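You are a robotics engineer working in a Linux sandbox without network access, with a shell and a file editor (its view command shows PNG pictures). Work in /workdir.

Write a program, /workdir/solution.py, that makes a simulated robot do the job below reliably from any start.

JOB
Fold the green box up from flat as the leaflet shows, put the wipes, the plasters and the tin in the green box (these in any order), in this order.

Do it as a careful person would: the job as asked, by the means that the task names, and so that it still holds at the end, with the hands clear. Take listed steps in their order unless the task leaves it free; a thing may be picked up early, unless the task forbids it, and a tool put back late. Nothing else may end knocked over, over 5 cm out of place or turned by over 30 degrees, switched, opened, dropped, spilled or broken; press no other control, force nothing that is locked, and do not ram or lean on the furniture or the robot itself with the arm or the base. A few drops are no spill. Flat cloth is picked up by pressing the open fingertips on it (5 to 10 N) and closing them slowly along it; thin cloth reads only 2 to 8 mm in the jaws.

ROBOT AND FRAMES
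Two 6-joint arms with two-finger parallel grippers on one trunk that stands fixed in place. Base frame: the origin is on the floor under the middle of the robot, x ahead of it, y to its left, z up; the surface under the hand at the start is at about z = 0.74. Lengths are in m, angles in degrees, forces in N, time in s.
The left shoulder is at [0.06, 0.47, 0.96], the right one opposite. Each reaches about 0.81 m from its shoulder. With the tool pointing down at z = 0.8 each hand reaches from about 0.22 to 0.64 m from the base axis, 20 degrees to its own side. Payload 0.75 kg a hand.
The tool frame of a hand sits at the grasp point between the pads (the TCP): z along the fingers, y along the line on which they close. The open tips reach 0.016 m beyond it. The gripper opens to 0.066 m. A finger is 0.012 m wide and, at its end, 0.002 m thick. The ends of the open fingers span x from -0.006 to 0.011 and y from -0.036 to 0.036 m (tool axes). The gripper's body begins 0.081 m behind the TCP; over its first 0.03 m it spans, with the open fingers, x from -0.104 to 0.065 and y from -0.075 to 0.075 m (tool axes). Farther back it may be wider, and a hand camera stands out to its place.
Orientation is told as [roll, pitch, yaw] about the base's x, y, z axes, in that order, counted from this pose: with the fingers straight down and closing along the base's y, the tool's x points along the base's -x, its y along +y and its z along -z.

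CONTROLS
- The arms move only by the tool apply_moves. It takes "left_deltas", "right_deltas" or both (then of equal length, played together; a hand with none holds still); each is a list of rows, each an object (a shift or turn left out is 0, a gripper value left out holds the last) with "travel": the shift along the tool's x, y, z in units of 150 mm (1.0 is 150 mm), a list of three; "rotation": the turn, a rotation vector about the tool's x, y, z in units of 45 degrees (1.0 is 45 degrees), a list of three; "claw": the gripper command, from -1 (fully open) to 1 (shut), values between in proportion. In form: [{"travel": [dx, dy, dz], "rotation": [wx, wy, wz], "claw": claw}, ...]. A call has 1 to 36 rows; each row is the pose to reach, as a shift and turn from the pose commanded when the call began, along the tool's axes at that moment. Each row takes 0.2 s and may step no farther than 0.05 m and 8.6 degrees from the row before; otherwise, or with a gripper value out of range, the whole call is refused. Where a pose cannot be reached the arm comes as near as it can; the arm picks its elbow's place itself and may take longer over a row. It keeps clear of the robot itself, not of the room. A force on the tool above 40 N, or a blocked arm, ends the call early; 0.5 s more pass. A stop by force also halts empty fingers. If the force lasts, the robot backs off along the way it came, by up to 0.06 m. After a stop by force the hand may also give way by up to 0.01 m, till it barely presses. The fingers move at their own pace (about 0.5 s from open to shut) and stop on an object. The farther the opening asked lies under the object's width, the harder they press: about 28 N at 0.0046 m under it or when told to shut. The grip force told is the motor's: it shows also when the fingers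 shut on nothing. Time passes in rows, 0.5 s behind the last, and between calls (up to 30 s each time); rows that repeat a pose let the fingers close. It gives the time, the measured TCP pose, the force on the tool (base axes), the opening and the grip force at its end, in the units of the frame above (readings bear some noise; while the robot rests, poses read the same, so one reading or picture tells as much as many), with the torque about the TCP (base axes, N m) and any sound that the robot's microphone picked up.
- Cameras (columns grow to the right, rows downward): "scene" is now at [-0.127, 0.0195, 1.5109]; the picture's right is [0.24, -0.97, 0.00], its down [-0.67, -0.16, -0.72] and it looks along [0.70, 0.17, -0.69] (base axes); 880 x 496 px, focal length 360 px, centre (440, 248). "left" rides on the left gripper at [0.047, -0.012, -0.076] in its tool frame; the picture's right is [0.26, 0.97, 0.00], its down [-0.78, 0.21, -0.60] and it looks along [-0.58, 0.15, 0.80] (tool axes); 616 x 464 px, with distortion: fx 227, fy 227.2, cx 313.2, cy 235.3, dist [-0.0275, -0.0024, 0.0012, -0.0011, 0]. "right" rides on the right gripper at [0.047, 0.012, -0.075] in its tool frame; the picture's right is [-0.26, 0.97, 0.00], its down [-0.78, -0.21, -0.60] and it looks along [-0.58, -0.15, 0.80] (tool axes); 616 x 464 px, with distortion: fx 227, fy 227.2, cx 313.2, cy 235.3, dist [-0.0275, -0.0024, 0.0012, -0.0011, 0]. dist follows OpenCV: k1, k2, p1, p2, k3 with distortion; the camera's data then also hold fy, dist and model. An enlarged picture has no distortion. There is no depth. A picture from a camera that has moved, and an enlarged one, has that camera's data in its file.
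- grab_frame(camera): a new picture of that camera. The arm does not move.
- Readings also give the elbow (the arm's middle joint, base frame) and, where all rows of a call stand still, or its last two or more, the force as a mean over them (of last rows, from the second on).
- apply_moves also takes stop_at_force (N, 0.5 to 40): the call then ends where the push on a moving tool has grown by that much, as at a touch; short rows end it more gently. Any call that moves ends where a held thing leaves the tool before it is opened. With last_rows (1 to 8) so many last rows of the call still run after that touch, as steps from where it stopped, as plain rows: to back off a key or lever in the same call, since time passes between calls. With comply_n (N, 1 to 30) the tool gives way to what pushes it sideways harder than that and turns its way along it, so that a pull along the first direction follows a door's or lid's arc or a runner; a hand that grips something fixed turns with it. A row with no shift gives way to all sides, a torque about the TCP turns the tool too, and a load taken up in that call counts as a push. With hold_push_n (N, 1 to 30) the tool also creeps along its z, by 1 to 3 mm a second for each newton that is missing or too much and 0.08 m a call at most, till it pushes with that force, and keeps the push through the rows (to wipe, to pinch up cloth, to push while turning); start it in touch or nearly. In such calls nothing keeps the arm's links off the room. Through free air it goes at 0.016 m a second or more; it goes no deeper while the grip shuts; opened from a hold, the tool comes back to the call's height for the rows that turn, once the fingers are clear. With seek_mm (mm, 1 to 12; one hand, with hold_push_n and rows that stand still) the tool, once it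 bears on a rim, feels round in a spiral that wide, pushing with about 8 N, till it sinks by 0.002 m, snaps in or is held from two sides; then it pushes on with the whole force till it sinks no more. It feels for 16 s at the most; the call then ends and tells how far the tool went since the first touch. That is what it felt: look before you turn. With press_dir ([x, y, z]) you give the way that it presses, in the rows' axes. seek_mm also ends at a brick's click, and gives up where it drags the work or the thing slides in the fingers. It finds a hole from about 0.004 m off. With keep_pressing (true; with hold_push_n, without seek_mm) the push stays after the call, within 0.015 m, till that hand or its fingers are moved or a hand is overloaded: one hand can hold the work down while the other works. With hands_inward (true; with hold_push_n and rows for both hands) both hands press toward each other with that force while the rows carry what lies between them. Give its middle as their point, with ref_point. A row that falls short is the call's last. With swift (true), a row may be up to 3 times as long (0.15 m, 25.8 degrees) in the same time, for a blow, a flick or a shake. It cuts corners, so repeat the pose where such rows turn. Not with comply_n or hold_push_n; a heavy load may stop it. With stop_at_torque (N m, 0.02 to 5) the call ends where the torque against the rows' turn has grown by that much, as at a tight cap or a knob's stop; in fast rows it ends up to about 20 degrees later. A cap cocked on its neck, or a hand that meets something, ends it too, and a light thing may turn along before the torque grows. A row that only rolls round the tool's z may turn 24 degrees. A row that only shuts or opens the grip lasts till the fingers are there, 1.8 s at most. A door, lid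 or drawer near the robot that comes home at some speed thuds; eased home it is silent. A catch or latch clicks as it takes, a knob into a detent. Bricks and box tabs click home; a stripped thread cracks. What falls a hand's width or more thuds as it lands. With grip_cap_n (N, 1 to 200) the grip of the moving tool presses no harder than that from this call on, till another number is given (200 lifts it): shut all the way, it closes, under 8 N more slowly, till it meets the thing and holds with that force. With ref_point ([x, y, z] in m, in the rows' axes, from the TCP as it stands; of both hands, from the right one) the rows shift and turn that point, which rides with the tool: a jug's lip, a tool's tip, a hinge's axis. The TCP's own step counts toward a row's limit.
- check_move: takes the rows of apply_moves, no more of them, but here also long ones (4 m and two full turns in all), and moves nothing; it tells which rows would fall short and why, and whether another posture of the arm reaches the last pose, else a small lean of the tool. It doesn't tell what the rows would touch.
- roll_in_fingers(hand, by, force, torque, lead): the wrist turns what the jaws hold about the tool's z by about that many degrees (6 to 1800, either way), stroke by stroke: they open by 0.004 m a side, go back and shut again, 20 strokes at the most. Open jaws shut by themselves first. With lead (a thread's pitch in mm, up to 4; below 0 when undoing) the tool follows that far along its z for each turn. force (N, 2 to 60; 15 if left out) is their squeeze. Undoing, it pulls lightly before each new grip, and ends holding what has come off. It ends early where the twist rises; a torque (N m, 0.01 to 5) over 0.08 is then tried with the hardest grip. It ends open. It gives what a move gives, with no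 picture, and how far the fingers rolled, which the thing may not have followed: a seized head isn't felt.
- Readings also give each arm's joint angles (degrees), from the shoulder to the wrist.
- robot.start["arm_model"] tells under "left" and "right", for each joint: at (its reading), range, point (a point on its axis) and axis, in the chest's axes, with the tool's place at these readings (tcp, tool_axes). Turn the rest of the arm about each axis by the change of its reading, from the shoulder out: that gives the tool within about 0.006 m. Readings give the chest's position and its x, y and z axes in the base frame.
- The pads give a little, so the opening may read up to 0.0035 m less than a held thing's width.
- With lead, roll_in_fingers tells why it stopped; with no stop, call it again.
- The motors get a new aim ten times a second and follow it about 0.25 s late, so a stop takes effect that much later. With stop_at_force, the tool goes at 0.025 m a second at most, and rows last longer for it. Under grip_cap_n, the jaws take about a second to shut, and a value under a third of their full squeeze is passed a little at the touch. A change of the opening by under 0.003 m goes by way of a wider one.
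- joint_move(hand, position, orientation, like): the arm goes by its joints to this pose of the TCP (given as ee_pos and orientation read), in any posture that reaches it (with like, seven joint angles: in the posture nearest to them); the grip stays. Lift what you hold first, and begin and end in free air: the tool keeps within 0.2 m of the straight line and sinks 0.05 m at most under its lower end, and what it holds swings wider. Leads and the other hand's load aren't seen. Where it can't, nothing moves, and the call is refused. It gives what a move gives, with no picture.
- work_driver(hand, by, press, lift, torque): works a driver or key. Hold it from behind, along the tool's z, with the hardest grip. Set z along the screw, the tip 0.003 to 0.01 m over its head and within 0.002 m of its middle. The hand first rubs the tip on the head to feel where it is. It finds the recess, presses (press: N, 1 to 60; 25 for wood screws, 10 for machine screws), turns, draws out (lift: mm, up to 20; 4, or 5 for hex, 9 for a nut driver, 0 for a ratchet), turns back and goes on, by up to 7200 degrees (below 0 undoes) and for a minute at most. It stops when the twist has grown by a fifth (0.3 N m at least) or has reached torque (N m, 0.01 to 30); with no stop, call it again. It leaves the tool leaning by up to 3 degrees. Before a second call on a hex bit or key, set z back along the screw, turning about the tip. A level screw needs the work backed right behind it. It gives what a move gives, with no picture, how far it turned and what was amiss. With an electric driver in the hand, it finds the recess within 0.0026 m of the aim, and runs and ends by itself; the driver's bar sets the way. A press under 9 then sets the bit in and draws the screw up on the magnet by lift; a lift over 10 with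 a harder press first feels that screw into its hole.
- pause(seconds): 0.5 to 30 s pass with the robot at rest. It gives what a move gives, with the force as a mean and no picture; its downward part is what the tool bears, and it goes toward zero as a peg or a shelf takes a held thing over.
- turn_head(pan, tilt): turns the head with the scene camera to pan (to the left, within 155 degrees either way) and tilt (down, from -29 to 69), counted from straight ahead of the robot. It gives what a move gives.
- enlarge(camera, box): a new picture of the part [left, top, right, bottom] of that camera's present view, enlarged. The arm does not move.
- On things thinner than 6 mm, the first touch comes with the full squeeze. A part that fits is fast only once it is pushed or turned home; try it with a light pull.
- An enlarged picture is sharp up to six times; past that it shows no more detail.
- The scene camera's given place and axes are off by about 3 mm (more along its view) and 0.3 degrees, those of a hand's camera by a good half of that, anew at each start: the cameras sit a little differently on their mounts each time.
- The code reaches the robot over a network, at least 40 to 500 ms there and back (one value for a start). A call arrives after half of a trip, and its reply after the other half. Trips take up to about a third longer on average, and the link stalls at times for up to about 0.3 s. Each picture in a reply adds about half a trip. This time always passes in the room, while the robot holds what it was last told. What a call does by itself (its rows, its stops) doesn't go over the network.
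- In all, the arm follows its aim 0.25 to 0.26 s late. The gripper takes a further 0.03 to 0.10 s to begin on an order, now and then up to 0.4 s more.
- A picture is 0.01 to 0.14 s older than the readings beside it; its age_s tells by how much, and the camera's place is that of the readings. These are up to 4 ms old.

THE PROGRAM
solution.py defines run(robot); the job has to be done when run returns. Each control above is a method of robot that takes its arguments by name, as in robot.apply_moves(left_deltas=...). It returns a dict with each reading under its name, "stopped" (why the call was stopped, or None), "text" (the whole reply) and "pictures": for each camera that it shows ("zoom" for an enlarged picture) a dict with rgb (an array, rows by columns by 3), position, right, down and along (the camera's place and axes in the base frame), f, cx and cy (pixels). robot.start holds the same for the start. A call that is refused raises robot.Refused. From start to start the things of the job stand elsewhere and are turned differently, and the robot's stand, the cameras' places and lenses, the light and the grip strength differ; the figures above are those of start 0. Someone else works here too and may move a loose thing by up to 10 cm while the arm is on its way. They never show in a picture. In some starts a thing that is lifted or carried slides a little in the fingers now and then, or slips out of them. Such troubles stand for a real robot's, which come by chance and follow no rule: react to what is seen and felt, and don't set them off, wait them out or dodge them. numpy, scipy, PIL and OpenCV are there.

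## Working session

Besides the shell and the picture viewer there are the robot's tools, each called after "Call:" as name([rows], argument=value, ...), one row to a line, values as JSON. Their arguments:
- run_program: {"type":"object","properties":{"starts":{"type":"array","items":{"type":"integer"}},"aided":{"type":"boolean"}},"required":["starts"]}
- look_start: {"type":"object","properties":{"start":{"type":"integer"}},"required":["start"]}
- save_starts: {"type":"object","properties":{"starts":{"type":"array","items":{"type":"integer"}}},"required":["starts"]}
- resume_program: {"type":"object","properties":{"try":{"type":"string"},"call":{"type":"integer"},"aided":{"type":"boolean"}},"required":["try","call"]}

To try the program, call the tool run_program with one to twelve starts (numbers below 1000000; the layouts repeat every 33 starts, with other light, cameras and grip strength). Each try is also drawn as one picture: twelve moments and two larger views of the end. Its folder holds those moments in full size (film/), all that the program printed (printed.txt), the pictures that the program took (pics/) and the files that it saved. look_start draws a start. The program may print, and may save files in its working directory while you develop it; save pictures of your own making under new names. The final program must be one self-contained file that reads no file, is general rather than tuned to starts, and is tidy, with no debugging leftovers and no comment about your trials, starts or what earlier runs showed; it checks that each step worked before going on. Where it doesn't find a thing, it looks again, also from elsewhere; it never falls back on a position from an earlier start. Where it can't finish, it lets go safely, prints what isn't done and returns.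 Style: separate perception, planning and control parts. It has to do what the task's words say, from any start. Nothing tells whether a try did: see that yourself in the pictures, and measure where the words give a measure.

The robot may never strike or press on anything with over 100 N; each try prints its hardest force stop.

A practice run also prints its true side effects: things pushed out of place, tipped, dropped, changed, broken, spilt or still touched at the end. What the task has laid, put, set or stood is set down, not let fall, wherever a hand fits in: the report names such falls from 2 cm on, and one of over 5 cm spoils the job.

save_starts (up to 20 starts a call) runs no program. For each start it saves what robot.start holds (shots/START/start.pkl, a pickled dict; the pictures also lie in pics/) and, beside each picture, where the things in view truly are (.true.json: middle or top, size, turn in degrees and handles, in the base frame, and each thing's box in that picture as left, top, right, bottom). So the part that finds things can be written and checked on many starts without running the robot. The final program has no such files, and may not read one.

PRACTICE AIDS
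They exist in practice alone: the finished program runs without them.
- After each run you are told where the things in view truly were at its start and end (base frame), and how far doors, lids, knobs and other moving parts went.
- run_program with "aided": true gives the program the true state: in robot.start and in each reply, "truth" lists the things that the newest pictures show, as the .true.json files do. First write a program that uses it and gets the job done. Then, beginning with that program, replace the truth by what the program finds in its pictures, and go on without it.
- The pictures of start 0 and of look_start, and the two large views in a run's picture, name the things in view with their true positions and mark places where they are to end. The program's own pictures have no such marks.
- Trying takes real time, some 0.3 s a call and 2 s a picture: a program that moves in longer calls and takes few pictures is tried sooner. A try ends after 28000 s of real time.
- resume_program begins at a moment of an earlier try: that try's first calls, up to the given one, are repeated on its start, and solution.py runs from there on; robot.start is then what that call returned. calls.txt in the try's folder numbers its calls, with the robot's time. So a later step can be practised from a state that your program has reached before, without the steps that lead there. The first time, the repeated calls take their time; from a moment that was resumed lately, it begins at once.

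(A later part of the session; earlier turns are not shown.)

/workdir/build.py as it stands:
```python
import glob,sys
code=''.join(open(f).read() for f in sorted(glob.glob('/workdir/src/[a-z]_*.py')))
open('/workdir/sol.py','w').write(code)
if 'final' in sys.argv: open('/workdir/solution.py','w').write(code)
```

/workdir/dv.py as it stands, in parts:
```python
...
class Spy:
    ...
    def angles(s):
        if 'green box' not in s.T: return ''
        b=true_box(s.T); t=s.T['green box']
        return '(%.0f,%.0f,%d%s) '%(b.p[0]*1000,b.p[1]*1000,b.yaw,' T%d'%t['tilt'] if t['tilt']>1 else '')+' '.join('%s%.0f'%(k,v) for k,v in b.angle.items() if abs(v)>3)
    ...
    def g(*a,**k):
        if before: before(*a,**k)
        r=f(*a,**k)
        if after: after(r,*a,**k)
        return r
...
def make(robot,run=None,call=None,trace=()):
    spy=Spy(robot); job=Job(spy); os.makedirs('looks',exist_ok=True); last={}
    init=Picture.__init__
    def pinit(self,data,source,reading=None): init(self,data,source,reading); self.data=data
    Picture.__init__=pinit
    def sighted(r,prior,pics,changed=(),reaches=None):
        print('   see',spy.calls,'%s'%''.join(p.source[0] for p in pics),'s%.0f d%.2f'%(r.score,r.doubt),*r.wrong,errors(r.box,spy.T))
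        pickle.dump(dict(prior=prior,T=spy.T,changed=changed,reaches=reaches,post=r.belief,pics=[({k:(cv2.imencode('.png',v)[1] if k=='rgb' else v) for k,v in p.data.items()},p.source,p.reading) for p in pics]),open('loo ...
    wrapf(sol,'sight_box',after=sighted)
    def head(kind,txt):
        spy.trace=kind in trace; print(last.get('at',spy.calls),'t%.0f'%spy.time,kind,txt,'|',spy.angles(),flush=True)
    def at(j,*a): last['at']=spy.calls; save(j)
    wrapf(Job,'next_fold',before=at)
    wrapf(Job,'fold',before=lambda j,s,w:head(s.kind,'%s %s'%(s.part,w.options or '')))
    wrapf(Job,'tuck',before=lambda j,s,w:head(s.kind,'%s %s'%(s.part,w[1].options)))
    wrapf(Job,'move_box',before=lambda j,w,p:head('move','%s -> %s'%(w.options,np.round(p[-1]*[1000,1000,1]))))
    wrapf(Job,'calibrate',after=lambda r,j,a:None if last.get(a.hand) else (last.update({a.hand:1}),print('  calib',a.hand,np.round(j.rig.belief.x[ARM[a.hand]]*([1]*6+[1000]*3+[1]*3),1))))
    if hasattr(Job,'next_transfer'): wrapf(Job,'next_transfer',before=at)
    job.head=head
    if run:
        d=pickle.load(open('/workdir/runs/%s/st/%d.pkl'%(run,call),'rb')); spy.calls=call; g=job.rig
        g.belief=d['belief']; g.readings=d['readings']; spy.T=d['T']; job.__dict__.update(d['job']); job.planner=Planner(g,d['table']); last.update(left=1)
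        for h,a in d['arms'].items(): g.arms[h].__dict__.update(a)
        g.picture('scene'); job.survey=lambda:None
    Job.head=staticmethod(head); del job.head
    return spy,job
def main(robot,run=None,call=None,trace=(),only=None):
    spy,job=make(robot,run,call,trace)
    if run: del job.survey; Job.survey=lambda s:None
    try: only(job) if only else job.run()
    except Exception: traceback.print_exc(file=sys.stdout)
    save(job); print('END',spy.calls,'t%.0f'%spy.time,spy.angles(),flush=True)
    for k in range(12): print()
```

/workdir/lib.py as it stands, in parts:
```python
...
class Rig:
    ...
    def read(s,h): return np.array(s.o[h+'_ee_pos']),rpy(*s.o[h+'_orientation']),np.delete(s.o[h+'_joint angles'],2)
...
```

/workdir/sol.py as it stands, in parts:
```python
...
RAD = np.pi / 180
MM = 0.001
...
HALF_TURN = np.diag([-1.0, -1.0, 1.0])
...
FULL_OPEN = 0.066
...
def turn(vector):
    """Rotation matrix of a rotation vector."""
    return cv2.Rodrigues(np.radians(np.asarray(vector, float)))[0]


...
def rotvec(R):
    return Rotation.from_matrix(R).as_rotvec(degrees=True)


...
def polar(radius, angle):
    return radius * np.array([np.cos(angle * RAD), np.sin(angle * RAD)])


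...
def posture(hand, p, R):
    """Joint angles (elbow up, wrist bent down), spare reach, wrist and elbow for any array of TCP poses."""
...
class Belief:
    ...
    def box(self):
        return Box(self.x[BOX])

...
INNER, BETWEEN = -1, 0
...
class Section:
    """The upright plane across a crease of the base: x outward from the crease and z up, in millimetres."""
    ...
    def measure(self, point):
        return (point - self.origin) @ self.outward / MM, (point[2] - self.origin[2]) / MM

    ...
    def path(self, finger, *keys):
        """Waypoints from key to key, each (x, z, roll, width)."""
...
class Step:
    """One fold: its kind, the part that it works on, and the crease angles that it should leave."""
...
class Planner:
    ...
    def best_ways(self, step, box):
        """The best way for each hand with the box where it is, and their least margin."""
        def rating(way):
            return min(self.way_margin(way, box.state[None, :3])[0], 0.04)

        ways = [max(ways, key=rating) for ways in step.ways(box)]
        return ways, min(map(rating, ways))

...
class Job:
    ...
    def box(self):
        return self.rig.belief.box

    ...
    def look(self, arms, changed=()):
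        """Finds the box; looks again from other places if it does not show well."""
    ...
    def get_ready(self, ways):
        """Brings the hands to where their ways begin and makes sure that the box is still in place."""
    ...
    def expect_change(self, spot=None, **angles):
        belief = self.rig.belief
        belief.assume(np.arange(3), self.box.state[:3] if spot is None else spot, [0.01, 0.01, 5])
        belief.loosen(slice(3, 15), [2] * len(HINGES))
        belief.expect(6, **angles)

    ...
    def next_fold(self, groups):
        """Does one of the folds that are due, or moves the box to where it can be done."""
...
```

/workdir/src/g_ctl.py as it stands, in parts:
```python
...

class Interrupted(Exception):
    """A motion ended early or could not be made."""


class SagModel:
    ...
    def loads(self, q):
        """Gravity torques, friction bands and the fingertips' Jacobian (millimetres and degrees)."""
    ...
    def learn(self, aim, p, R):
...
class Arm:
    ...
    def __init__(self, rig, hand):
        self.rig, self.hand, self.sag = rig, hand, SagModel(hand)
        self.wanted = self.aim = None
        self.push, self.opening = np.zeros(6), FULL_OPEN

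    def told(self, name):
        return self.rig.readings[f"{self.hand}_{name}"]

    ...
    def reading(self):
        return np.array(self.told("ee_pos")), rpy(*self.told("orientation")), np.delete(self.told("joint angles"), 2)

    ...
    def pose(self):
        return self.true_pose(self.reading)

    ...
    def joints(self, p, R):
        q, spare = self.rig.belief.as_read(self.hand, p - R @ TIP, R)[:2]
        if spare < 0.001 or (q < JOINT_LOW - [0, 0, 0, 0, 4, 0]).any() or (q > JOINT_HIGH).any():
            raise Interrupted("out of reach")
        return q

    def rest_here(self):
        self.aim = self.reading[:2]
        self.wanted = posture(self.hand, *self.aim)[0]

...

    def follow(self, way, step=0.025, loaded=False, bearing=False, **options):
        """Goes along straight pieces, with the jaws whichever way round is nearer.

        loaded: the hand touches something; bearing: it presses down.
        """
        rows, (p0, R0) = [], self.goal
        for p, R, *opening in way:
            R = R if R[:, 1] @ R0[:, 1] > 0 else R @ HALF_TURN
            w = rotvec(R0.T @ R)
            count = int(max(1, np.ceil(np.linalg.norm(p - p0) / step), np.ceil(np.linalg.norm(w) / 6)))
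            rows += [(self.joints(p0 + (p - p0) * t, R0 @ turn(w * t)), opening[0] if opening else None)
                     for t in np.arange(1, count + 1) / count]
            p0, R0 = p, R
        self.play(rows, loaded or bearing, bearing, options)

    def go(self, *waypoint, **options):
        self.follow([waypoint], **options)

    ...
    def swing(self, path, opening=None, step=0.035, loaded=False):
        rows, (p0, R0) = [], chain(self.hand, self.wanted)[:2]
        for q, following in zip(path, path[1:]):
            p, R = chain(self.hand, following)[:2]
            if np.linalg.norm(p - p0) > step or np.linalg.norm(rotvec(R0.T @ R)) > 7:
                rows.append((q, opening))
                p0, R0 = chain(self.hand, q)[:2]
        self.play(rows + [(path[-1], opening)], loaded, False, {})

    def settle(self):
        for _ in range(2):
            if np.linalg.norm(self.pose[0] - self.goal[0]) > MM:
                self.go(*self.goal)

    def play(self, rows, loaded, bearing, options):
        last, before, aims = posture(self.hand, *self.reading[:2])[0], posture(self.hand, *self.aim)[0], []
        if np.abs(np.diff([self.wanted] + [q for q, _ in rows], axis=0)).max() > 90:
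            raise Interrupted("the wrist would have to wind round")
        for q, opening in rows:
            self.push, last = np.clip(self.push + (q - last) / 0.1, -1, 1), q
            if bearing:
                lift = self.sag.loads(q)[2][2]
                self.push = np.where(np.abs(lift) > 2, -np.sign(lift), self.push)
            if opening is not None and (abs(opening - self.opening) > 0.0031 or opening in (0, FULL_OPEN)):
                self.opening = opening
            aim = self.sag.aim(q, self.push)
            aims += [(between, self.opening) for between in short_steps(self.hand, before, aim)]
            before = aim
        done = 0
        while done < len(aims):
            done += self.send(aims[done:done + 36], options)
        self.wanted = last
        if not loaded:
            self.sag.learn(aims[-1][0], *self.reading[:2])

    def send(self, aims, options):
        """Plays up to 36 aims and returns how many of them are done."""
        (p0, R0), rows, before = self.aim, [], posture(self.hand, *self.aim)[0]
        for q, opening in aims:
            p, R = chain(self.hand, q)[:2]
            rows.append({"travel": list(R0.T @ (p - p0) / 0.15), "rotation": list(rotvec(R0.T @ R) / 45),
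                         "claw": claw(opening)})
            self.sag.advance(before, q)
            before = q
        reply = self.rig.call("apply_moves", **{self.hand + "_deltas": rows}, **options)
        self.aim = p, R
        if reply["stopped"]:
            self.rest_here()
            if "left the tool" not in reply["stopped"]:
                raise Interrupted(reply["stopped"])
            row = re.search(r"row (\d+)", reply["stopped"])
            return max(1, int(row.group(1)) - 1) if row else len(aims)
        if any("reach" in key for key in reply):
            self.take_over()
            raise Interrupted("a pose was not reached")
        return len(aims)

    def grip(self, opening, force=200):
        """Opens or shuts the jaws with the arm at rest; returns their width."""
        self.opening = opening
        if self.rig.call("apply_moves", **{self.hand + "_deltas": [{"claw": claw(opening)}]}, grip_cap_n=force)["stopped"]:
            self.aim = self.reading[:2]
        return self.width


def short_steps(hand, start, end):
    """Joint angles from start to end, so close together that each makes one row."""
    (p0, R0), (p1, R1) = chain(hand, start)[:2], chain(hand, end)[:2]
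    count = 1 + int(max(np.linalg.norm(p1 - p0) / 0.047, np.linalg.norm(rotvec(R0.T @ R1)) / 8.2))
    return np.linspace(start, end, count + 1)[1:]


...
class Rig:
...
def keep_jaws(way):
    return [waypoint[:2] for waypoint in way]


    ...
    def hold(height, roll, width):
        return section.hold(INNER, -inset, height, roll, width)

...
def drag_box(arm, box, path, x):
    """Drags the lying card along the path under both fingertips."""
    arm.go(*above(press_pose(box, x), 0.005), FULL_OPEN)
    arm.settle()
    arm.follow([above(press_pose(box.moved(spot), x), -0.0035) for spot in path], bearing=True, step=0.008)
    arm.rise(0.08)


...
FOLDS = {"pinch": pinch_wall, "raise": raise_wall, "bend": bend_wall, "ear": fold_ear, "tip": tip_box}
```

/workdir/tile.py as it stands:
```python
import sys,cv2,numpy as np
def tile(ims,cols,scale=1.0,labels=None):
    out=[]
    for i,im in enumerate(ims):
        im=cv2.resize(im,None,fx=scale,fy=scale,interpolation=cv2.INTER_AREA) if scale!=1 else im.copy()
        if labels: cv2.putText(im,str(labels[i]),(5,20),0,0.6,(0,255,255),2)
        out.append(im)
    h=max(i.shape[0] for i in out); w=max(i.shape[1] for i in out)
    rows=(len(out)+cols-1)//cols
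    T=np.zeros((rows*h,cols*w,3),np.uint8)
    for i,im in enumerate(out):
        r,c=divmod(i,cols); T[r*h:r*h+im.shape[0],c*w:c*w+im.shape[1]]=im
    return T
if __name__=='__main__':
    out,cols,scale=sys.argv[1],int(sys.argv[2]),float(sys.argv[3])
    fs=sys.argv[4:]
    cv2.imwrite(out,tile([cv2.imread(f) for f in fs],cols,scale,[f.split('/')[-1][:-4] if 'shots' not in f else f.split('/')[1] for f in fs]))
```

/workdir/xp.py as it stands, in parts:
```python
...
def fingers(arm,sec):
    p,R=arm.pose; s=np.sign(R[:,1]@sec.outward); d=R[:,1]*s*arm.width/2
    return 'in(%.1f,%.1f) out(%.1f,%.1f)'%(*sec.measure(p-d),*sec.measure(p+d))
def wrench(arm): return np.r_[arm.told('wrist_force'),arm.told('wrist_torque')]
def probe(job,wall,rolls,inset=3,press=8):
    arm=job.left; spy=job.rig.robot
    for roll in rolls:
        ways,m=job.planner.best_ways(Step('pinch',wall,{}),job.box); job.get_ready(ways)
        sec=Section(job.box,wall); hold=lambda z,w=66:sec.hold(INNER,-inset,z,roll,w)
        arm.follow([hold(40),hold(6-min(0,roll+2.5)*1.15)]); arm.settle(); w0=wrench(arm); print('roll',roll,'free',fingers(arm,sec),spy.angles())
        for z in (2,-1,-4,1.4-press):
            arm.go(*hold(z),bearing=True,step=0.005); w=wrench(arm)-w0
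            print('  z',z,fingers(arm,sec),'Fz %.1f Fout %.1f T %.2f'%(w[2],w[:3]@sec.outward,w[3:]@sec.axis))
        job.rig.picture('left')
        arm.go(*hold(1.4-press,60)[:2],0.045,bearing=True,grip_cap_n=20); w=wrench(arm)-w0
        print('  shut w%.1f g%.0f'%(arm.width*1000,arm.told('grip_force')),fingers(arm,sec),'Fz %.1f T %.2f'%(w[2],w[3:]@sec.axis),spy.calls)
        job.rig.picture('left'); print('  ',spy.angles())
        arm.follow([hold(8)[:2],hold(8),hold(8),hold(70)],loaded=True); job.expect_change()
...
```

```bash
cd /workdir; python3 - <<'E'
s=open('src/g_ctl.py').read()
a=s.index('    def follow(self, way'); b=s.index('    def go(self')
s=s[:a]+'''    def follow(self, way, step=0.025, loaded=False, press=0, **options):
        """Goes along straight pieces, with the jaws whichever way round is nearer.

        loaded: the hand touches something; press: it pushes straight down with this force all the way.
        """
        rows, (p0, R0) = [], self.goal
        for p, R, *opening in way:
            R = R if R[:, 1] @ R0[:, 1] > 0 else R @ HALF_TURN
            w = rotvec(R0.T @ R)
            count = int(max(1, np.ceil(np.linalg.norm(p - p0) / step), np.ceil(np.linalg.norm(w) / 6)))
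            rows += [(self.joints(p0 + (p - p0) * t, R0 @ turn(w * t)), opening[0] if opening else None)
                     for t in np.arange(1, count + 1) / count]
            p0, R0 = p, R
        self.play(rows, loaded or press > 0, press, options)

'''+s[b:]
a=s.index('    def play(self'); b=s.index('    def send(self')
s=s[:a]+'''    def play(self, rows, loaded, press, options):
        last = self.wanted if press else posture(self.hand, *self.reading[:2])[0]
        before, aims = posture(self.hand, *self.aim)[0], []
        if np.abs(np.diff([self.wanted] + [q for q, _ in rows], axis=0)).max() > 90:
            raise Interrupted("the wrist would have to wind round")
        rising = np.arange(self.pressing + 7, press + 7, 7).clip(max=press)
        for force, q, opening in [(force, last, None) for force in rising] + [(press, *row) for row in rows]:
            effort = -force * self.sag.loads(q)[2][2] * MM / RAD
            self.push, last = np.clip(self.push + (q - last) / 0.1, -1, 1), q
            if force > self.pressing:
                self.push = np.where(np.abs(effort) > 0.1 * force, np.sign(effort), self.push)
            if opening is not None and (abs(opening - self.opening) > 0.0031 or opening in (0, FULL_OPEN)):
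                self.opening = opening
            aim = self.sag.aim(q, self.push) + COMPLIANCE * effort
            aims += [(between, self.opening) for between in short_steps(self.hand, before, aim)]
            before, self.pressing = aim, force
        done = 0
        while done < len(aims):
            done += self.send(aims[done:done + 36], options)
        self.wanted = last
        if not loaded:
            self.sag.learn(aims[-1][0], *self.reading[:2])

'''+s[b:]
s=s.replace("self.play(rows + [(path[-1], opening)], loaded, False, {})","self.play(rows + [(path[-1], opening)], loaded, 0, {})")
s=s.replace("self.push, self.opening = np.zeros(6), FULL_OPEN","self.push, self.pressing, self.opening = np.zeros(6), 0, FULL_OPEN")
s=s.replace('''        self.aim = self.reading[:2]
        self.wanted = posture''','''        self.aim, self.pressing = self.reading[:2], 0
        self.wanted = posture''')
s=s.replace('''

class Interrupted(''','''COMPLIANCE = np.array([0.8, 0.12, 0.15, 0.9, 0.3, 5.5])  # degrees per newton metre


class Interrupted(''')
open('src/g_ctl.py','w').write(s)
s=open('xp.py').read()
s=s[:s.index('def probe')]+'''
def pinch(job,wall,press=20,cap=12,inset=3,roll0=-2,shut=0.0,top=42,parts=3):
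    arm=job.left; spy=job.rig.robot
    ways,m=job.planner.best_ways(Step('pinch',wall,{}),job.box); job.get_ready(ways)
    sec=Section(job.box,wall); hold=lambda z,roll=roll0,w=66:sec.hold(INNER,-inset,z,roll,w)
    def st(tag):
        w=wrench(arm); print('  ',tag,'w%.1f g%.0f'%(arm.width*1000,arm.told('grip_force')),fingers(arm,sec),'Fz %.1f Fout %.1f'%(w[2],w[:3]@sec.outward),spy.angles())
    print('pinch',wall,press,cap,inset,roll0,'margin %.3f'%m)
    arm.follow([hold(40),hold(6)]); arm.settle(); arm.go(*hold(1),loaded=True)
    arm.go(*hold(1.4),press=press); st('press')
    arm.go(*hold(1.4,roll0,60)[:2],shut,press=press,grip_cap_n=cap); st('shut'); width=max(arm.width/MM,56)
    for rolls in np.array_split(np.linspace(roll0,top,16)[1:],parts):
        arm.follow(keep_jaws(hold(1.4,r,width) for r in rolls),press=press); st('roll%.0f'%rolls[-1])
    arm.follow([hold(5,top,width)[:2],hold(8,top),hold(8,top)],loaded=True)
    arm.follow([hold(25,20),hold(70,0)]); print('  ->',spy.angles())
    job.expect_change(**{wall:20}); job.look([arm],[wall])
'''
open('xp.py','w').write(s)
s=open('dv.py').read()
s=s.replace("        for h,a in d['arms'].items(): g.arms[h].__dict__.update(a)","        for h,a in d['arms'].items(): g.arms[h].__dict__.update(a)")
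open('dv.py','w').write(s)
E
python3 build.py
cat > solution.py <<'E'
import sys; sys.path.insert(0,'/workdir')
import dv,xp
def go(j):
    xp.pinch(j,'F',20,12); xp.pinch(j,'B',26,16)
def run(robot): dv.main(robot,'049_start6',32,only=go)
E
```

```text
(no output)
```

Call:
resume_program(try="049_start6", call=32, aided=true)

```text
start 6: the program ran to its end; ended at 143 s after 35 calls; force stops 0; side effects: none; picture: runs/053_start6/film.png
truly, at the start (base frame, m): green box middle [0.51, 0.05, 0.741], turned -92.0 degrees; wipes middle [0.353, -0.259, 0.762], turned -96.0 degrees; green box inside top [0.514, 0.049, 0.743], turned -92.0 degrees; plasters middle [0.433, -0.262, 0.759], turned -93.0 degrees; tin middle [0.513, -0.266, 0.761], turned -92.0 degrees; green box front wall middle [0.42, 0.053, 0.741], turned to 0.0 degrees (shut 90.0, open 0.0); green box left front ear middle [0.426, 0.175, 0.741], turned to 0.0 degrees (shut 90.0, open 0.0); green box right front ear middle [0.417, -0.069, 0.741], turned to 0.0 degrees (shut 90.0, open 0.0); green box left outer wall middle [0.515, 0.177, 0.741], turned to 0.0 degrees (shut 90.0, open 0.0); green box left wall top middle [0.516, 0.209, 0.741], turned to 0.0 degrees (shut 90.0, open 0.0); green box left inner wall middle [0.517, 0.241, 0.741], turned to 0.0 degrees (shut 90.0, open 0.0); green box right outer wall middle [0.506, -0.078, 0.741], turned to 0.0 degrees (shut 90.0, open 0.0); green box right wall top middle [0.504, -0.11, 0.741], turned to 0.0 degrees (shut 90.0, open 0.0); green box back wall middle [0.601, 0.046, 0.741], turned to 0.0 degrees (shut 90.0, open 0.0); green box left back ear middle [0.604, 0.169, 0.741], turned to 0.0 degrees (shut 90.0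, open 0.0); green box right inner wall middle [0.503, -0.142, 0.741], turned to 0.0 degrees (shut 90.0, open 0.0)
truly, at the end (base frame, m): green box middle [0.374, 0.157, 0.741], turned -84.0 degrees; wipes middle [0.353, -0.259, 0.762], turned -96.0 degrees; green box inside top [0.378, 0.158, 0.743], turned -84.0 degrees; plasters middle [0.433, -0.262, 0.759], turned -93.0 degrees; tin middle [0.513, -0.266, 0.761], turned -92.0 degrees; green box front wall middle [0.284, 0.148, 0.743], turned to 2.9 degrees (shut 90.0, open 0.0); green box left front ear middle [0.274, 0.27, 0.743], turned to 0.1 degrees (shut 90.0, open 0.0); green box right front ear middle [0.297, 0.027, 0.743], turned to 0.3 degrees (shut 90.0, open 0.0); green box left outer wall middle [0.362, 0.284, 0.742], turned to 0.1 degrees (shut 90.0, open 0.0); green box right outer wall middle [0.387, 0.03, 0.742], turned to 0.1 degrees (shut 90.0, open 0.0); green box back wall middle [0.465, 0.166, 0.742], turned to 0.0 degrees (shut 90.0, open 0.0); green box left wall top middle [0.359, 0.316, 0.742], turned to -0.0 degrees (shut 90.0, open 0.0); green box right wall top middle [0.39, -0.002, 0.742], turned to -0.0 degrees (shut 90.0, open 0.0); green box left inner wall middle [0.356, 0.348, 0.742], turned to 0.0 degrees (shut 90.0, open 0.0); green box left back ear middle [0.451, 0.288, 0.742], turned to 0.1 degrees (shut 90.0, open 0.0); green box right inner wall middle [0.393, -0.034, 0.742], turned to -0.0 degrees (shut 90.0, open 0.0)
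truly, parts that move: green box front wall turns from 90 (shut) to 0 (open) degrees: 0 at the start, 0 to 15.7 on the way, 2.9 at the end; green box left front ear turns from 90 (shut) to 0 (open) degrees: 0 at the start, 0 to 0.1 on the way, 0.1 at the end; green box right front ear turns from 90 (shut) to 0 (open) degrees: 0 at the start, 0 to 0.3 on the way, 0.3 at the end; green box left outer wall turns from 90 (shut) to 0 (open) degrees: 0 at the start, 0 to 0.2 on the way, 0.1 at the end; green box left wall top turns from 90 (shut) to 0 (open) degrees: 0 at the start, 0 to 0 on the way, -0 at the end; green box left inner wall turns from 90 (shut) to 0 (open) degrees: 0 at the start, 0 to 0 on the way, 0 at the end; green box right outer wall turns from 90 (shut) to 0 (open) degrees: 0 at the start, 0 to 0.2 on the way, 0.1 at the end; green box right wall top turns from 90 (shut) to 0 (open) degrees: 0 at the start, 0 to 0 on the way, -0 at the end
   see 37 sl s253 d0.06 err 2.2 -1.0 0.0 
pinch F 20 12 3 -2 margin 0.040
   press w65.6 g0 in(-1.2,0.7) out(64.4,-1.3) Fz 14.7 Fout 2.9 (390,152,-86) 
   shut w54.5 g3 in(0.9,1.0) out(55.4,-0.7) Fz 8.5 Fout 1.8 (389,152,-86) 
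   roll13 w25.3 g0 in(7.9,1.2) out(32.6,6.4) Fz 8.5 Fout -0.1 (385,153,-85) 
   roll27 w0.0 g22 in(15.9,1.8) out(15.9,1.8) Fz 0.6 Fout 2.9 (388,155,-84) 
   roll42 w0.0 g22 in(11.1,3.0) out(11.1,3.0) Fz 1.4 Fout 0.8 (387,156,-84) 
  -> (386,155,-84) 
   see 50 sl s256 d0.05 err 1.9 -0.8 -0.2 
   see 54 sl s86 d0.50 R B RF err 2.0 -0.8 -0.2 
   see 55 sl s86 d0.50 R B RF err 1.8 -0.7 -0.2 
pinch B 26 16 3 -2 margin -0.020
   press w66.1 g1 in(-3.3,0.5) out(62.7,-2.0) Fz 17.6 Fout 0.1 (386,155,-84) 
   shut w60.9 g17 in(-2.3,0.5) out(58.6,-1.6) Fz 18.9 Fout 2.2 (385,155,-84) 
   roll13 w60.3 g15 in(-2.2,0.9) out(56.7,13.7) Fz 20.2 Fout 2.7 (385,155,-84) F16
   roll27 w29.2 g0 in(9.7,1.4) out(35.8,14.5) Fz 5.6 Fout 0.1 (379,157,-84) 
   roll42 w0.7 g0 in(19.8,7.0) out(20.4,7.5) Fz 1.7 Fout 2.3 (374,157,-84) 
  -> (374,157,-84) 
   see 66 sl s85 d0.49 R B RF err 2.9 -1.0 -0.4 F+79
   see 67 sl s81 d0.53 R B RF F err 1.8 -1.2 -0.4 
END 67 t138 (374,157,-84)
```

```bash
cd /workdir
cat >> xp.py <<'E'

def pinch2(arm,box,wall,press=26,cap=14,shut=51,top=42,touch=4,roll1=-3):
    spy=arm.rig.robot; sec=Section(box,wall); OUTER=1
    def st(tag):
        w=wrench(arm); print('  ',tag,'w%.1f g%.0f'%(arm.width*1000,arm.told('grip_force')),fingers(arm,sec),'Fz %.1f Fout %.1f'%(w[2],w[:3]@sec.outward),spy.angles())
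    arm.follow([sec.hold(OUTER,64,z,-4.5,66) for z in (40,3)]); arm.settle()
    arm.go(*sec.hold(OUTER,64,-2,-4.5,66),loaded=True)
    arm.follow([sec.hold(OUTER,64,-1.4,-4.5,66),sec.hold(OUTER,58,-1.4,-4.5,61),sec.hold(OUTER,52,-1.4,-4.5,57)],press=touch,grip_cap_n=200); st('push')
    sec.origin=sec.origin+sec.outward*(sec.measure(arm.pose[0])[0]+28.5-58)*MM
    arm.go(*sec.hold(OUTER,58,-1.4,roll1,57),press=press); st('press')
    arm.grip(shut*MM,cap); st('shut'); width=arm.width/MM
    def hold(a): return sec.hold(OUTER,*(polar(58,a)+polar(1.4,a-90)),a+roll1,width)[:2]
    arm.follow([hold(a) for a in np.linspace(0,top,15)[1:]],press=press); st('top')
    p,R=arm.goal
    arm.follow([(p+Z*0.004,R),(p+Z*0.007,R,0.066),(p+Z*0.007,R,0.066)],loaded=True)
    arm.follow([sec.hold(INNER,0,25,20,66),sec.hold(INNER,0,70,0,66)]); print('  ->',spy.angles())
def first_passes(job,fn,limit=10):
    sol.FOLDS['pinch']=fn
    for k in range(9):
        todo=[[Step('pinch',w,{w:18})] for w in 'FB' if job.box.angle[w]<limit]
        if not todo: break
        job.next_fold(todo)
E
cat > solution.py <<'E'
import sys; sys.path.insert(0,'/workdir')
import dv,xp
def run(robot): dv.main(robot,'049_start6',32,only=lambda j:xp.first_passes(j,xp.pinch2))
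E
sed -i 's/bearing=True/press=9/' src/g_ctl.py; sed -i 's/above(press_pose(box.moved(spot), x), -0.0035)/press_pose(box.moved(spot), x)/' src/g_ctl.py; python3 build.py
```

```text
(no output)
```

Call:
resume_program(try="049_start6", call=32, aided=true)

```text
start 6: the program ran to its end; ended at 261 s after 119 calls; force stops 0; side effects: none; picture: runs/054_start6/film.png
truly, at the start (base frame, m): green box middle [0.51, 0.05, 0.741], turned -92.0 degrees; wipes middle [0.353, -0.259, 0.762], turned -96.0 degrees; green box inside top [0.514, 0.049, 0.743], turned -92.0 degrees; plasters middle [0.433, -0.262, 0.759], turned -93.0 degrees; tin middle [0.513, -0.266, 0.761], turned -92.0 degrees; green box front wall middle [0.42, 0.053, 0.741], turned to 0.0 degrees (shut 90.0, open 0.0); green box left front ear middle [0.426, 0.175, 0.741], turned to 0.0 degrees (shut 90.0, open 0.0); green box right front ear middle [0.417, -0.069, 0.741], turned to 0.0 degrees (shut 90.0, open 0.0); green box left outer wall middle [0.515, 0.177, 0.741], turned to 0.0 degrees (shut 90.0, open 0.0); green box left wall top middle [0.516, 0.209, 0.741], turned to 0.0 degrees (shut 90.0, open 0.0); green box left inner wall middle [0.517, 0.241, 0.741], turned to 0.0 degrees (shut 90.0, open 0.0); green box right outer wall middle [0.506, -0.078, 0.741], turned to 0.0 degrees (shut 90.0, open 0.0); green box right wall top middle [0.504, -0.11, 0.741], turned to 0.0 degrees (shut 90.0, open 0.0); green box back wall middle [0.601, 0.046, 0.741], turned to 0.0 degrees (shut 90.0, open 0.0); green box left back ear middle [0.604, 0.169, 0.741], turned to 0.0 degrees (shut 90.0, open 0.0); green box right inner wall middle [0.503, -0.142, 0.741],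 turned to 0.0 degrees (shut 90.0, open 0.0)
truly, at the end (base frame, m): green box middle [0.329, 0.155, 0.741], turned -84.0 degrees; wipes middle [0.353, -0.259, 0.762], turned -96.0 degrees; green box inside top [0.333, 0.155, 0.743], turned -84.0 degrees; plasters middle [0.433, -0.262, 0.759], turned -93.0 degrees; tin middle [0.513, -0.266, 0.761], turned -92.0 degrees; green box back wall middle [0.419, 0.165, 0.742], turned to 0.1 degrees (shut 90.0, open 0.0); green box right back ear middle [0.431, 0.043, 0.742], turned to 0.5 degrees (shut 90.0, open 0.0); green box left back ear middle [0.404, 0.286, 0.742], turned to 0.7 degrees (shut 90.0, open 0.0); green box right outer wall middle [0.343, 0.028, 0.742], turned to 0.1 degrees (shut 90.0, open 0.0); green box left outer wall middle [0.315, 0.281, 0.742], turned to 0.1 degrees (shut 90.0, open 0.0); green box right wall top middle [0.347, -0.004, 0.742], turned to -0.0 degrees (shut 90.0, open 0.0); green box front wall middle [0.239, 0.144, 0.742], turned to 0.1 degrees (shut 90.0, open 0.0); green box left wall top middle [0.311, 0.313, 0.742], turned to -0.0 degrees (shut 90.0, open 0.0); green box right inner wall middle [0.35, -0.036, 0.742], turned to -0.0 degrees (shut 90.0, open 0.0); green box right front ear middle [0.254, 0.023, 0.742], turned to 0.2 degrees (shut 90.0, open 0.0); green box left inner wall middle [0.308, 0.345, 0.742], turned to -0.0 degrees (shut 90.0, open 0.0)
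truly, parts that move: green box front wall turns from 90 (shut) to 0 (open) degrees: 0 at the start, 0 to 0.2 on the way, 0.1 at the end; green box left front ear turns from 90 (shut) to 0 (open) degrees: 0 at the start, 0 to 0.1 on the way, 0.1 at the end; green box right front ear turns from 90 (shut) to 0 (open) degrees: 0 at the start, 0 to 0.2 on the way, 0.2 at the end; green box left outer wall turns from 90 (shut) to 0 (open) degrees: 0 at the start, 0 to 0.3 on the way, 0.1 at the end; green box left wall top turns from 90 (shut) to 0 (open) degrees: 0 at the start, 0 to 0 on the way, -0 at the end; green box left inner wall turns from 90 (shut) to 0 (open) degrees: 0 at the start, 0 to 0 on the way, -0 at the end; green box right outer wall turns from 90 (shut) to 0 (open) degrees: 0 at the start, 0 to 0.2 on the way, 0.1 at the end; green box right wall top turns from 90 (shut) to 0 (open) degrees: 0 at the start, 0 to 0 on the way, -0 at the end
ss w56.3 g0 in(1.9,1.4) out(58.1,-1.6) Fz 12.3 Fout -0.8 (356,154,-84) 
   shut w52.2 g2 in(5.0,0.9) out(57.2,-1.7) Fz 11.0 Fout 2.8 (355,154,-84) 
   top w49.7 g0 in(2.9,2.0) out(41.9,32.8) Fz 16.8 Fout 1.4 (353,155,-84) 
  -> (351,155,-84) 
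   see 108 sl s245 d0.06 err 4.8 -1.2 -0.1 
108 t193 pinch F  | (351,155,-84) 
   see 111 sl s236 d0.08 err 4.9 -1.2 -0.1 
   push w57.4 g0 in(-2.0,3.3) out(55.3,-1.1) Fz -0.4 Fout 4.4 (349,154,-84) 
   press w56.6 g0 in(1.4,1.3) out(58.0,-1.7) Fz 10.7 Fout 1.7 (348,154,-84) 
   shut w53.2 g4 in(3.6,1.0) out(56.7,-1.5) Fz 8.7 Fout 3.6 (347,154,-84) 
   top w49.7 g0 in(2.1,2.3) out(41.1,33.0) Fz 15.5 Fout 1.4 (346,155,-84) 
  -> (344,155,-84) 
   see 122 sl s237 d0.07 err 5.7 -1.3 -0.1 
122 t215 pinch F  | (344,155,-84) 
   see 125 sl s228 d0.09 err 5.8 -1.3 -0.1 
   push w56.9 g0 in(-1.7,2.8) out(55.0,-1.5) Fz -0.5 Fout 4.5 (342,154,-84) 
   press w57.1 g0 in(0.7,1.7) out(57.7,-1.5) Fz 8.1 Fout 2.0 (341,154,-84) 
   shut w53.1 g6 in(3.1,1.1) out(56.1,-1.4) Fz 7.1 Fout 3.5 (340,154,-84) 
   top w49.1 g0 in(1.9,2.2) out(40.4,32.5) Fz 14.8 Fout 0.9 (340,154,-84) 
  -> (338,154,-84) 
   see 137 sl s220 d0.07 err 5.6 -1.0 0.3 
137 t238 pinch F  | (338,154,-84) 
   see 140 sl s211 d0.09 err 5.7 -0.9 0.3 
   push w56.4 g0 in(-2.0,3.1) out(54.2,-1.4) Fz 0.1 Fout 3.7 (334,154,-84) 
   press w56.5 g0 in(0.9,1.5) out(57.3,-1.6) Fz 9.4 Fout 2.7 (334,154,-84) 
   shut w52.2 g2 in(3.8,1.1) out(55.9,-1.6) Fz 7.2 Fout 3.7 (333,154,-83) 
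   top w49.7 g0 in(2.2,2.2) out(41.3,32.9) Fz 13.6 Fout 2.2 (332,154,-83) 
  -> (329,155,-84) 
   see 151 sl s207 d0.07 err 6.5 -1.3 0.4 
Traceback (most recent call last):
  File "/workdir/dv.py", line 83, in main
    try: only(job) if only else job.run()
         ~~~~^^^^^
  File "solution.py", line 3, in <lambda>
    def run(robot): dv.main(robot,'049_start6',32,only=lambda j:xp.first_passes(j,xp.pinch2))
                                                                ~~~~~~~~~~~~~~~^^^^^^^^^^^^^
  File "/workdir/xp.py", line 44, in first_passes
    job.next_fold(todo)
    ~~~~~~~~~~~~~^^^^^^
  File "/workdir/dv.py", line 50, in g
    r=f(*a,**k)
  File "/workdir/sol.py", line 1504, in next_fold
    self.count(f"{step.kind} {step.part}", ATTEMPTS.get(step.kind, 4))
    ~~~~~~~~~~^^^^^^^^^^^^^^^^^^^^^^^^^^^^^^^^^^^^^^^^^^^^^^^^^^^^^^^^
  File "/workdir/sol.py", line 1491, in count
    raise Unfinished(f"gave up on: {name}")
sol.Unfinished: gave up on: pinch F
END 151 t259 (329,155,-84)
```

```bash
cd /workdir; head -24 runs/054_start6/printed.txt | cut -c1-130; ls runs/050_start6/pics | head -30 | tr '\n' ' '; python3 tile.py v/a.png 2 1 $(ls runs/050_start6/pics/*left.png | sed -n '2,3p;5,6p')
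```

```text
33 t0 pinch F  | (390,152,-86) 
   see 37 sl s253 d0.06 err 2.2 -1.0 0.0 
   push w57.3 g1 in(-1.9,2.7) out(55.2,-1.7) Fz 0.3 Fout 4.6 (388,152,-86) 
   press w57.1 g0 in(1.0,1.4) out(58.0,-1.6) Fz 8.7 Fout 3.8 (388,152,-86) 
   shut w53.5 g6 in(3.4,1.0) out(56.8,-1.6) Fz 9.5 Fout 4.8 (387,152,-86) 
   top w50.1 g0 in(1.6,2.1) out(41.1,32.9) Fz 8.2 Fout 2.0 (387,152,-86) 
  -> (384,152,-85) 
   see 49 sl s255 d0.05 err 2.5 -1.2 -0.1 
49 t104 pinch F  | (384,152,-85) 
   see 52 sl s253 d0.06 err 2.6 -1.2 -0.1 
   push w57.1 g1 in(-3.2,2.8) out(53.7,-1.5) Fz 0.0 Fout 5.2 (380,151,-85) 
   press w56.7 g0 in(0.8,1.2) out(57.4,-1.7) Fz 9.7 Fout 1.9 (380,151,-85) 
   shut w52.8 g6 in(3.4,1.0) out(56.2,-1.5) Fz 9.0 Fout 4.3 (379,151,-85) 
   top w49.8 g0 in(1.2,2.2) out(40.3,32.9) Fz 7.4 Fout 2.5 (377,152,-85) 
  -> (375,152,-85) 
   see 63 sl s248 d0.07 err 3.6 -0.9 0.4 
63 t125 pinch F  | (375,152,-85) 
   see 66 sl s249 d0.07 err 3.6 -0.9 0.4 
   push w56.9 g1 in(-3.2,2.8) out(53.5,-1.6) Fz -0.7 Fout 4.0 (371,151,-85) 
   press w56.7 g0 in(1.1,0.9) out(57.7,-1.9) Fz 9.9 Fout 2.6 (371,151,-85) 
   shut w53.0 g3 in(3.1,0.8) out(56.1,-1.9) Fz 4.7 Fout 3.2 (370,151,-84) 
   top w50.8 g0 in(0.9,2.3) out(41.0,33.5) Fz 7.5 Fout 3.1 (368,152,-84) 
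  -> (366,153,-84) 
   see 78 sl s247 d0.07 err 3.7 -1.0 -0.3 
042_scene.json 042_scene.png 043_scene.json 043_scene.png 047_zoom.json 047_zoom.png 048_left.json 048_left.png 055_left.json 055_left.png 057_left.json 057_left.png 061_zoom.json 061_zoom.png 062_left.json 062_left.png 072_left.json 072_left.png 074_left.json 074_left.png 078_zoom.json 078_zoom.png 079_left.json 079_left.png 088_left.json 088_left.png 090_left.json 090_left.png 094_zoom.json 094_zoom.png 
```

View /workdir/v/a.png

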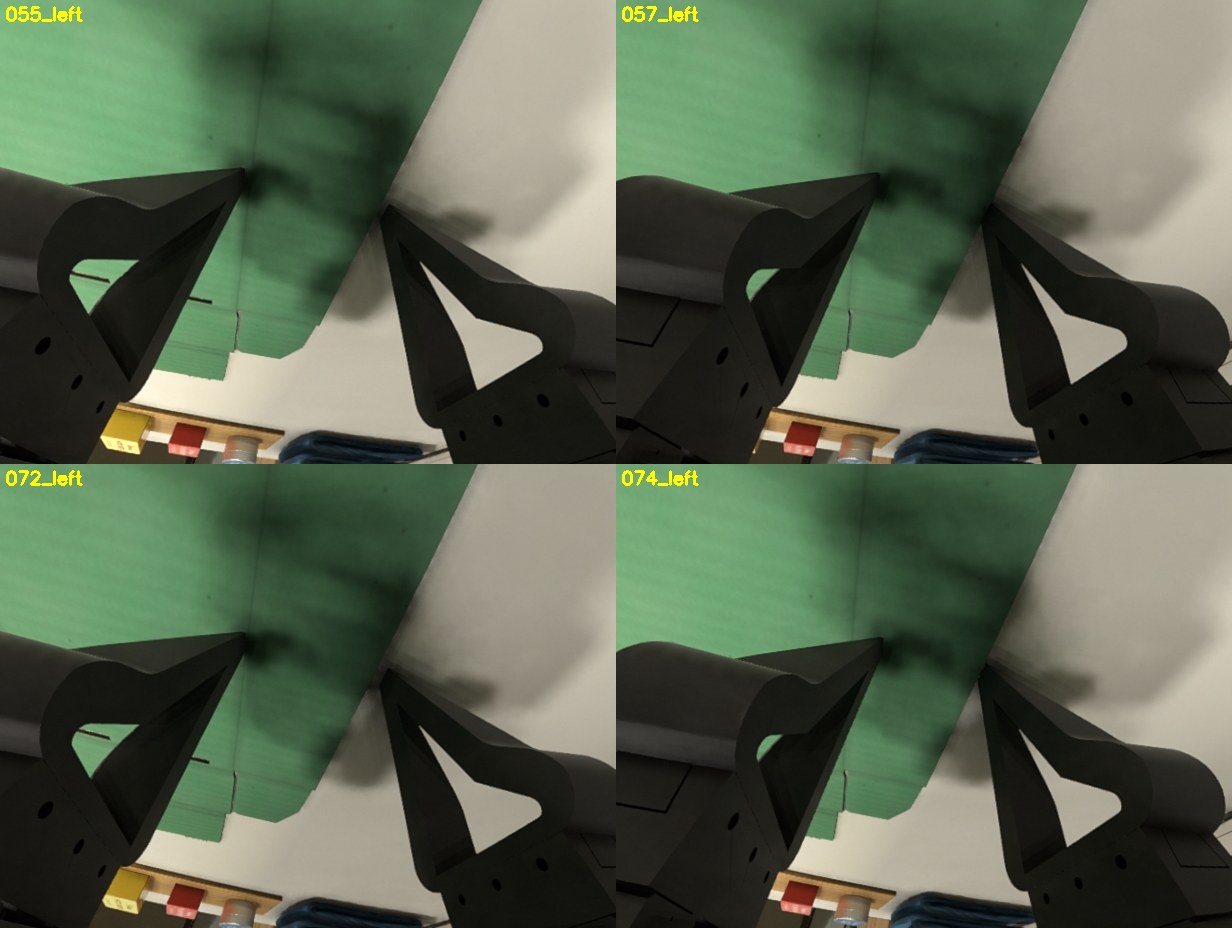

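```bash
cd /workdir
python3 - <<'E'
s=open('src/g_ctl.py').read()
s=s.replace('''            effort = -force * self.sag.loads(q)[2][2] * MM / RAD
''','''            effort = (self.trim - Z * force) @ self.sag.loads(q)[2][:3] * MM / RAD
''')
s=s.replace('''        rising = np.arange''','''        self.trim = self.trim * (press > 0)
        rising = np.arange''')
s=s.replace('''            self.sag.learn(aims[-1][0], *self.reading[:2])
''','''            self.sag.learn(aims[-1][0], *self.reading[:2])
            self.idle_force = np.array(self.told("wrist_force"))
''')
s=s.replace('''        self.push, self.pressing, self.opening = np.zeros(6), 0, FULL_OPEN
''','''        self.push, self.opening = np.zeros(6), FULL_OPEN
        self.pressing, self.trim, self.idle_force = 0, np.zeros(3), np.zeros(3)
''')
s=s.replace('''    def play(self''','''    def bear(self, force):
        """Presses straight down where the hand stands, and trims the push by what the motors feel."""
        self.go(*self.goal, press=force)
        for _ in range(3):
            excess = self.told("wrist_force") - self.idle_force - Z * force
            if np.linalg.norm(excess) > 2.5:
                self.trim = np.clip(self.trim + excess * [0.5, 0.5, 0.8], -18, 18)
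                self.go(*self.goal, press=force)

    def play(self''')
open('src/g_ctl.py','w').write(s)
s=open('xp.py').read()
s=s[:s.index('def pinch(')]+'''
VARIANTS=[]
def pinch2(arm,box,wall):
    v=dict(press=24,cap=12,top=42,roll0=-2.5,inset=3,width=66); v.update(VARIANTS.pop(0) if VARIANTS else {}); print('  ',v); press,cap,top,roll0,inset,width=v.values()
    spy=arm.rig.robot; sec=Section(box,wall); OUTER=1
    def st(tag):
        w=wrench(arm); print('  ',tag,'w%.1f g%.0f'%(arm.width*1000,arm.told('grip_force')),fingers(arm,sec),'Fz %.1f Fout %.1f T%.2f'%(w[2],w[:3]@sec.outward,w[3:]@sec.axis),spy.angles())
    hold=lambda z,r=roll0,w=width:sec.hold(INNER,-inset,z,r,w)
    arm.follow([hold(40),hold(6)]); arm.settle(); arm.go(*hold(1.4),loaded=True); arm.bear(press); st('press')
    arm.grip(0,cap); st('shut'); w=max(arm.width/MM,50)
    arm.follow(keep_jaws(hold(1.4,r,w) for r in np.linspace(roll0,top,15)[1:]),press=press); st('top')
    arm.follow([hold(5,top,w)[:2],hold(8,top,66),hold(8,top,66)],loaded=True)
    arm.follow([hold(25,20,66),hold(70,0,66)]); print('  ->',spy.angles())
def first_passes(job,fn,limit=10,n=4):
    sol.FOLDS['pinch']=fn
    for k in range(n):
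        todo=[[Step('pinch',w,{w:18})] for w in 'FB' if job.box.angle[w]<limit]
        if not todo: break
        job.next_fold(todo)
'''
open('xp.py','w').write(s)
E
python3 build.py
cat > solution.py <<'E'
import sys; sys.path.insert(0,'/workdir')
import dv,xp
xp.VARIANTS+=[{},{},dict(inset=-1,width=63),dict(inset=-1,width=63)]
def run(robot): dv.main(robot,'049_start6',32,only=lambda j:xp.first_passes(j,xp.pinch2))
E
```

```text
(no output)
```

Call:
resume_program(try="049_start6", call=32, aided=true)

```text
start 6: the program ran to its end; ended at 156 s after 40 calls; force stops 0; side effects: none; picture: runs/055_start6/film.png
truly, at the start (base frame, m): green box middle [0.51, 0.05, 0.741], turned -92.0 degrees; wipes middle [0.353, -0.259, 0.762], turned -96.0 degrees; green box inside top [0.514, 0.049, 0.743], turned -92.0 degrees; plasters middle [0.433, -0.262, 0.759], turned -93.0 degrees; tin middle [0.513, -0.266, 0.761], turned -92.0 degrees; green box front wall middle [0.42, 0.053, 0.741], turned to 0.0 degrees (shut 90.0, open 0.0); green box left front ear middle [0.426, 0.175, 0.741], turned to 0.0 degrees (shut 90.0, open 0.0); green box right front ear middle [0.417, -0.069, 0.741], turned to 0.0 degrees (shut 90.0, open 0.0); green box left outer wall middle [0.515, 0.177, 0.741], turned to 0.0 degrees (shut 90.0, open 0.0); green box left wall top middle [0.516, 0.209, 0.741], turned to 0.0 degrees (shut 90.0, open 0.0); green box left inner wall middle [0.517, 0.241, 0.741], turned to 0.0 degrees (shut 90.0, open 0.0); green box right outer wall middle [0.506, -0.078, 0.741], turned to 0.0 degrees (shut 90.0, open 0.0); green box right wall top middle [0.504, -0.11, 0.741], turned to 0.0 degrees (shut 90.0, open 0.0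); green box back wall middle [0.601, 0.046, 0.741], turned to 0.0 degrees (shut 90.0, open 0.0); green box left back ear middle [0.604, 0.169, 0.741], turned to 0.0 degrees (shut 90.0, open 0.0); green box right inner wall middle [0.503, -0.142, 0.741], turned to 0.0 degrees (shut 90.0, open 0.0)
truly, at the end (base frame, m): green box middle [0.439, 0.169, 0.741], turned -86.0 degrees; wipes middle [0.353, -0.259, 0.762], turned -96.0 degrees; green box inside top [0.443, 0.17, 0.743], turned -86.0 degrees; plasters middle [0.433, -0.262, 0.759], turned -93.0 degrees; tin middle [0.513, -0.266, 0.761], turned -92.0 degrees; green box front wall middle [0.35, 0.163, 0.75], turned to 17.2 degrees (shut 90.0, open 0.0); green box left front ear middle [0.342, 0.285, 0.75], turned to 0.0 degrees (shut 90.0, open 0.0); green box right front ear middle [0.361, 0.041, 0.75], turned to 0.2 degrees (shut 90.0, open 0.0); green box left outer wall middle [0.43, 0.296, 0.742], turned to 0.2 degrees (shut 90.0, open 0.0); green box right outer wall middle [0.449, 0.042, 0.742], turned to 0.1 degrees (shut 90.0, open 0.0); green box back wall middle [0.528, 0.176, 0.75], turned to 17.5 degrees (shut 90.0, open 0.0); green box left wall top middle [0.427, 0.329, 0.742], turned to -0.0 degrees (shut 90.0, open 0.0); green box right wall top middle [0.451, 0.01, 0.742], turned to 0.0 degrees (shut 90.0, open 0.0); green box left inner wall middle [0.425, 0.36, 0.742], turned to -0.0 degrees (shut 90.0, open 0.0); green box left back ear middle [0.518, 0.298, 0.75], turned to 0.1 degrees (shut 90.0, open 0.0); green box right back ear middle [0.536, 0.054, 0.75], turned to 0.3 degrees (shut 90.0, open 0.0)
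truly, parts that move: green box front wall turns from 90 (shut) to 0 (open) degrees: 0 at the start, 0 to 43.7 on the way, 17.2 at the end; green box left front ear turns from 90 (shut) to 0 (open) degrees: 0 at the start, 0 to 0 on the way, 0 at the end; green box right front ear turns from 90 (shut) to 0 (open) degrees: 0 at the start, 0 to 0.2 on the way, 0.2 at the end; green box left outer wall turns from 90 (shut) to 0 (open) degrees: 0 at the start, 0 to 0.3 on the way, 0.2 at the end; green box left wall top turns from 90 (shut) to 0 (open) degrees: 0 at the start, 0 to 0 on the way, -0 at the end; green box left inner wall turns from 90 (shut) to 0 (open) degrees: 0 at the start, 0 to 0 on the way, -0 at the end; green box right outer wall turns from 90 (shut) to 0 (open) degrees: 0 at the start, 0 to 0.4 on the way, 0.1 at the end; green box right wall top turns from 90 (shut) to 0 (open) degrees: 0 at the start, 0 to 0 on the way, 0 at the end
33 t0 pinch F  | (390,152,-86) 
   see 37 sl s253 d0.06 err 2.2 -1.0 0.0 
   {'press': 24, 'cap': 12, 'top': 42, 'roll0': -2.5, 'inset': 3, 'width': 66}
   press w65.3 g0 in(-2.7,0.9) out(62.6,-1.9) Fz 24.8 Fout 1.9 T0.61 (390,152,-86) 
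   shut w59.3 g10 in(0.6,0.9) out(59.9,-1.7) Fz 21.9 Fout 0.2 T-0.03 (393,152,-86) 
   top w55.1 g10 in(-2.6,1.9) out(38.9,38.1) Fz 22.4 Fout 0.6 T-0.55 (387,153,-84) B43
  -> (387,153,-85) B18
   see 48 sl s252 d0.05 err 1.7 -1.3 0.5 
48 t107 move {'x': 0} -> [449. 182.  96.] | (387,153,-85) B18
   see 52 sl s266 d0.05 err 1.8 -1.3 0.5 
   see 57 sl s277 d0.05 err 3.2 0.5 0.5 
57 t127 pinch B  | (438,170,-86) B18
   see 61 sl s232 d0.06 err 3.2 0.5 0.5 
   {'press': 24, 'cap': 12, 'top': 42, 'roll0': -2.5, 'inset': 3, 'width': 66}
   press w65.8 g0 in(-2.6,0.7) out(63.2,-2.3) Fz 23.7 Fout -1.5 T0.50 (438,170,-86) B18
   shut w60.5 g10 in(-0.2,0.5) out(60.2,-2.3) Fz 23.3 Fout -0.7 T-0.09 (436,170,-86) B18
   top w54.6 g10 in(2.5,2.1) out(43.5,38.3) Fz 20.5 Fout 7.4 T-0.40 (437,170,-86) F44 B18
  -> (439,169,-86) F17 B18
   see 72 sl s231 d0.06 err 3.3 0.5 0.4 
END 72 t155 (439,169,-86) F17 B18
```

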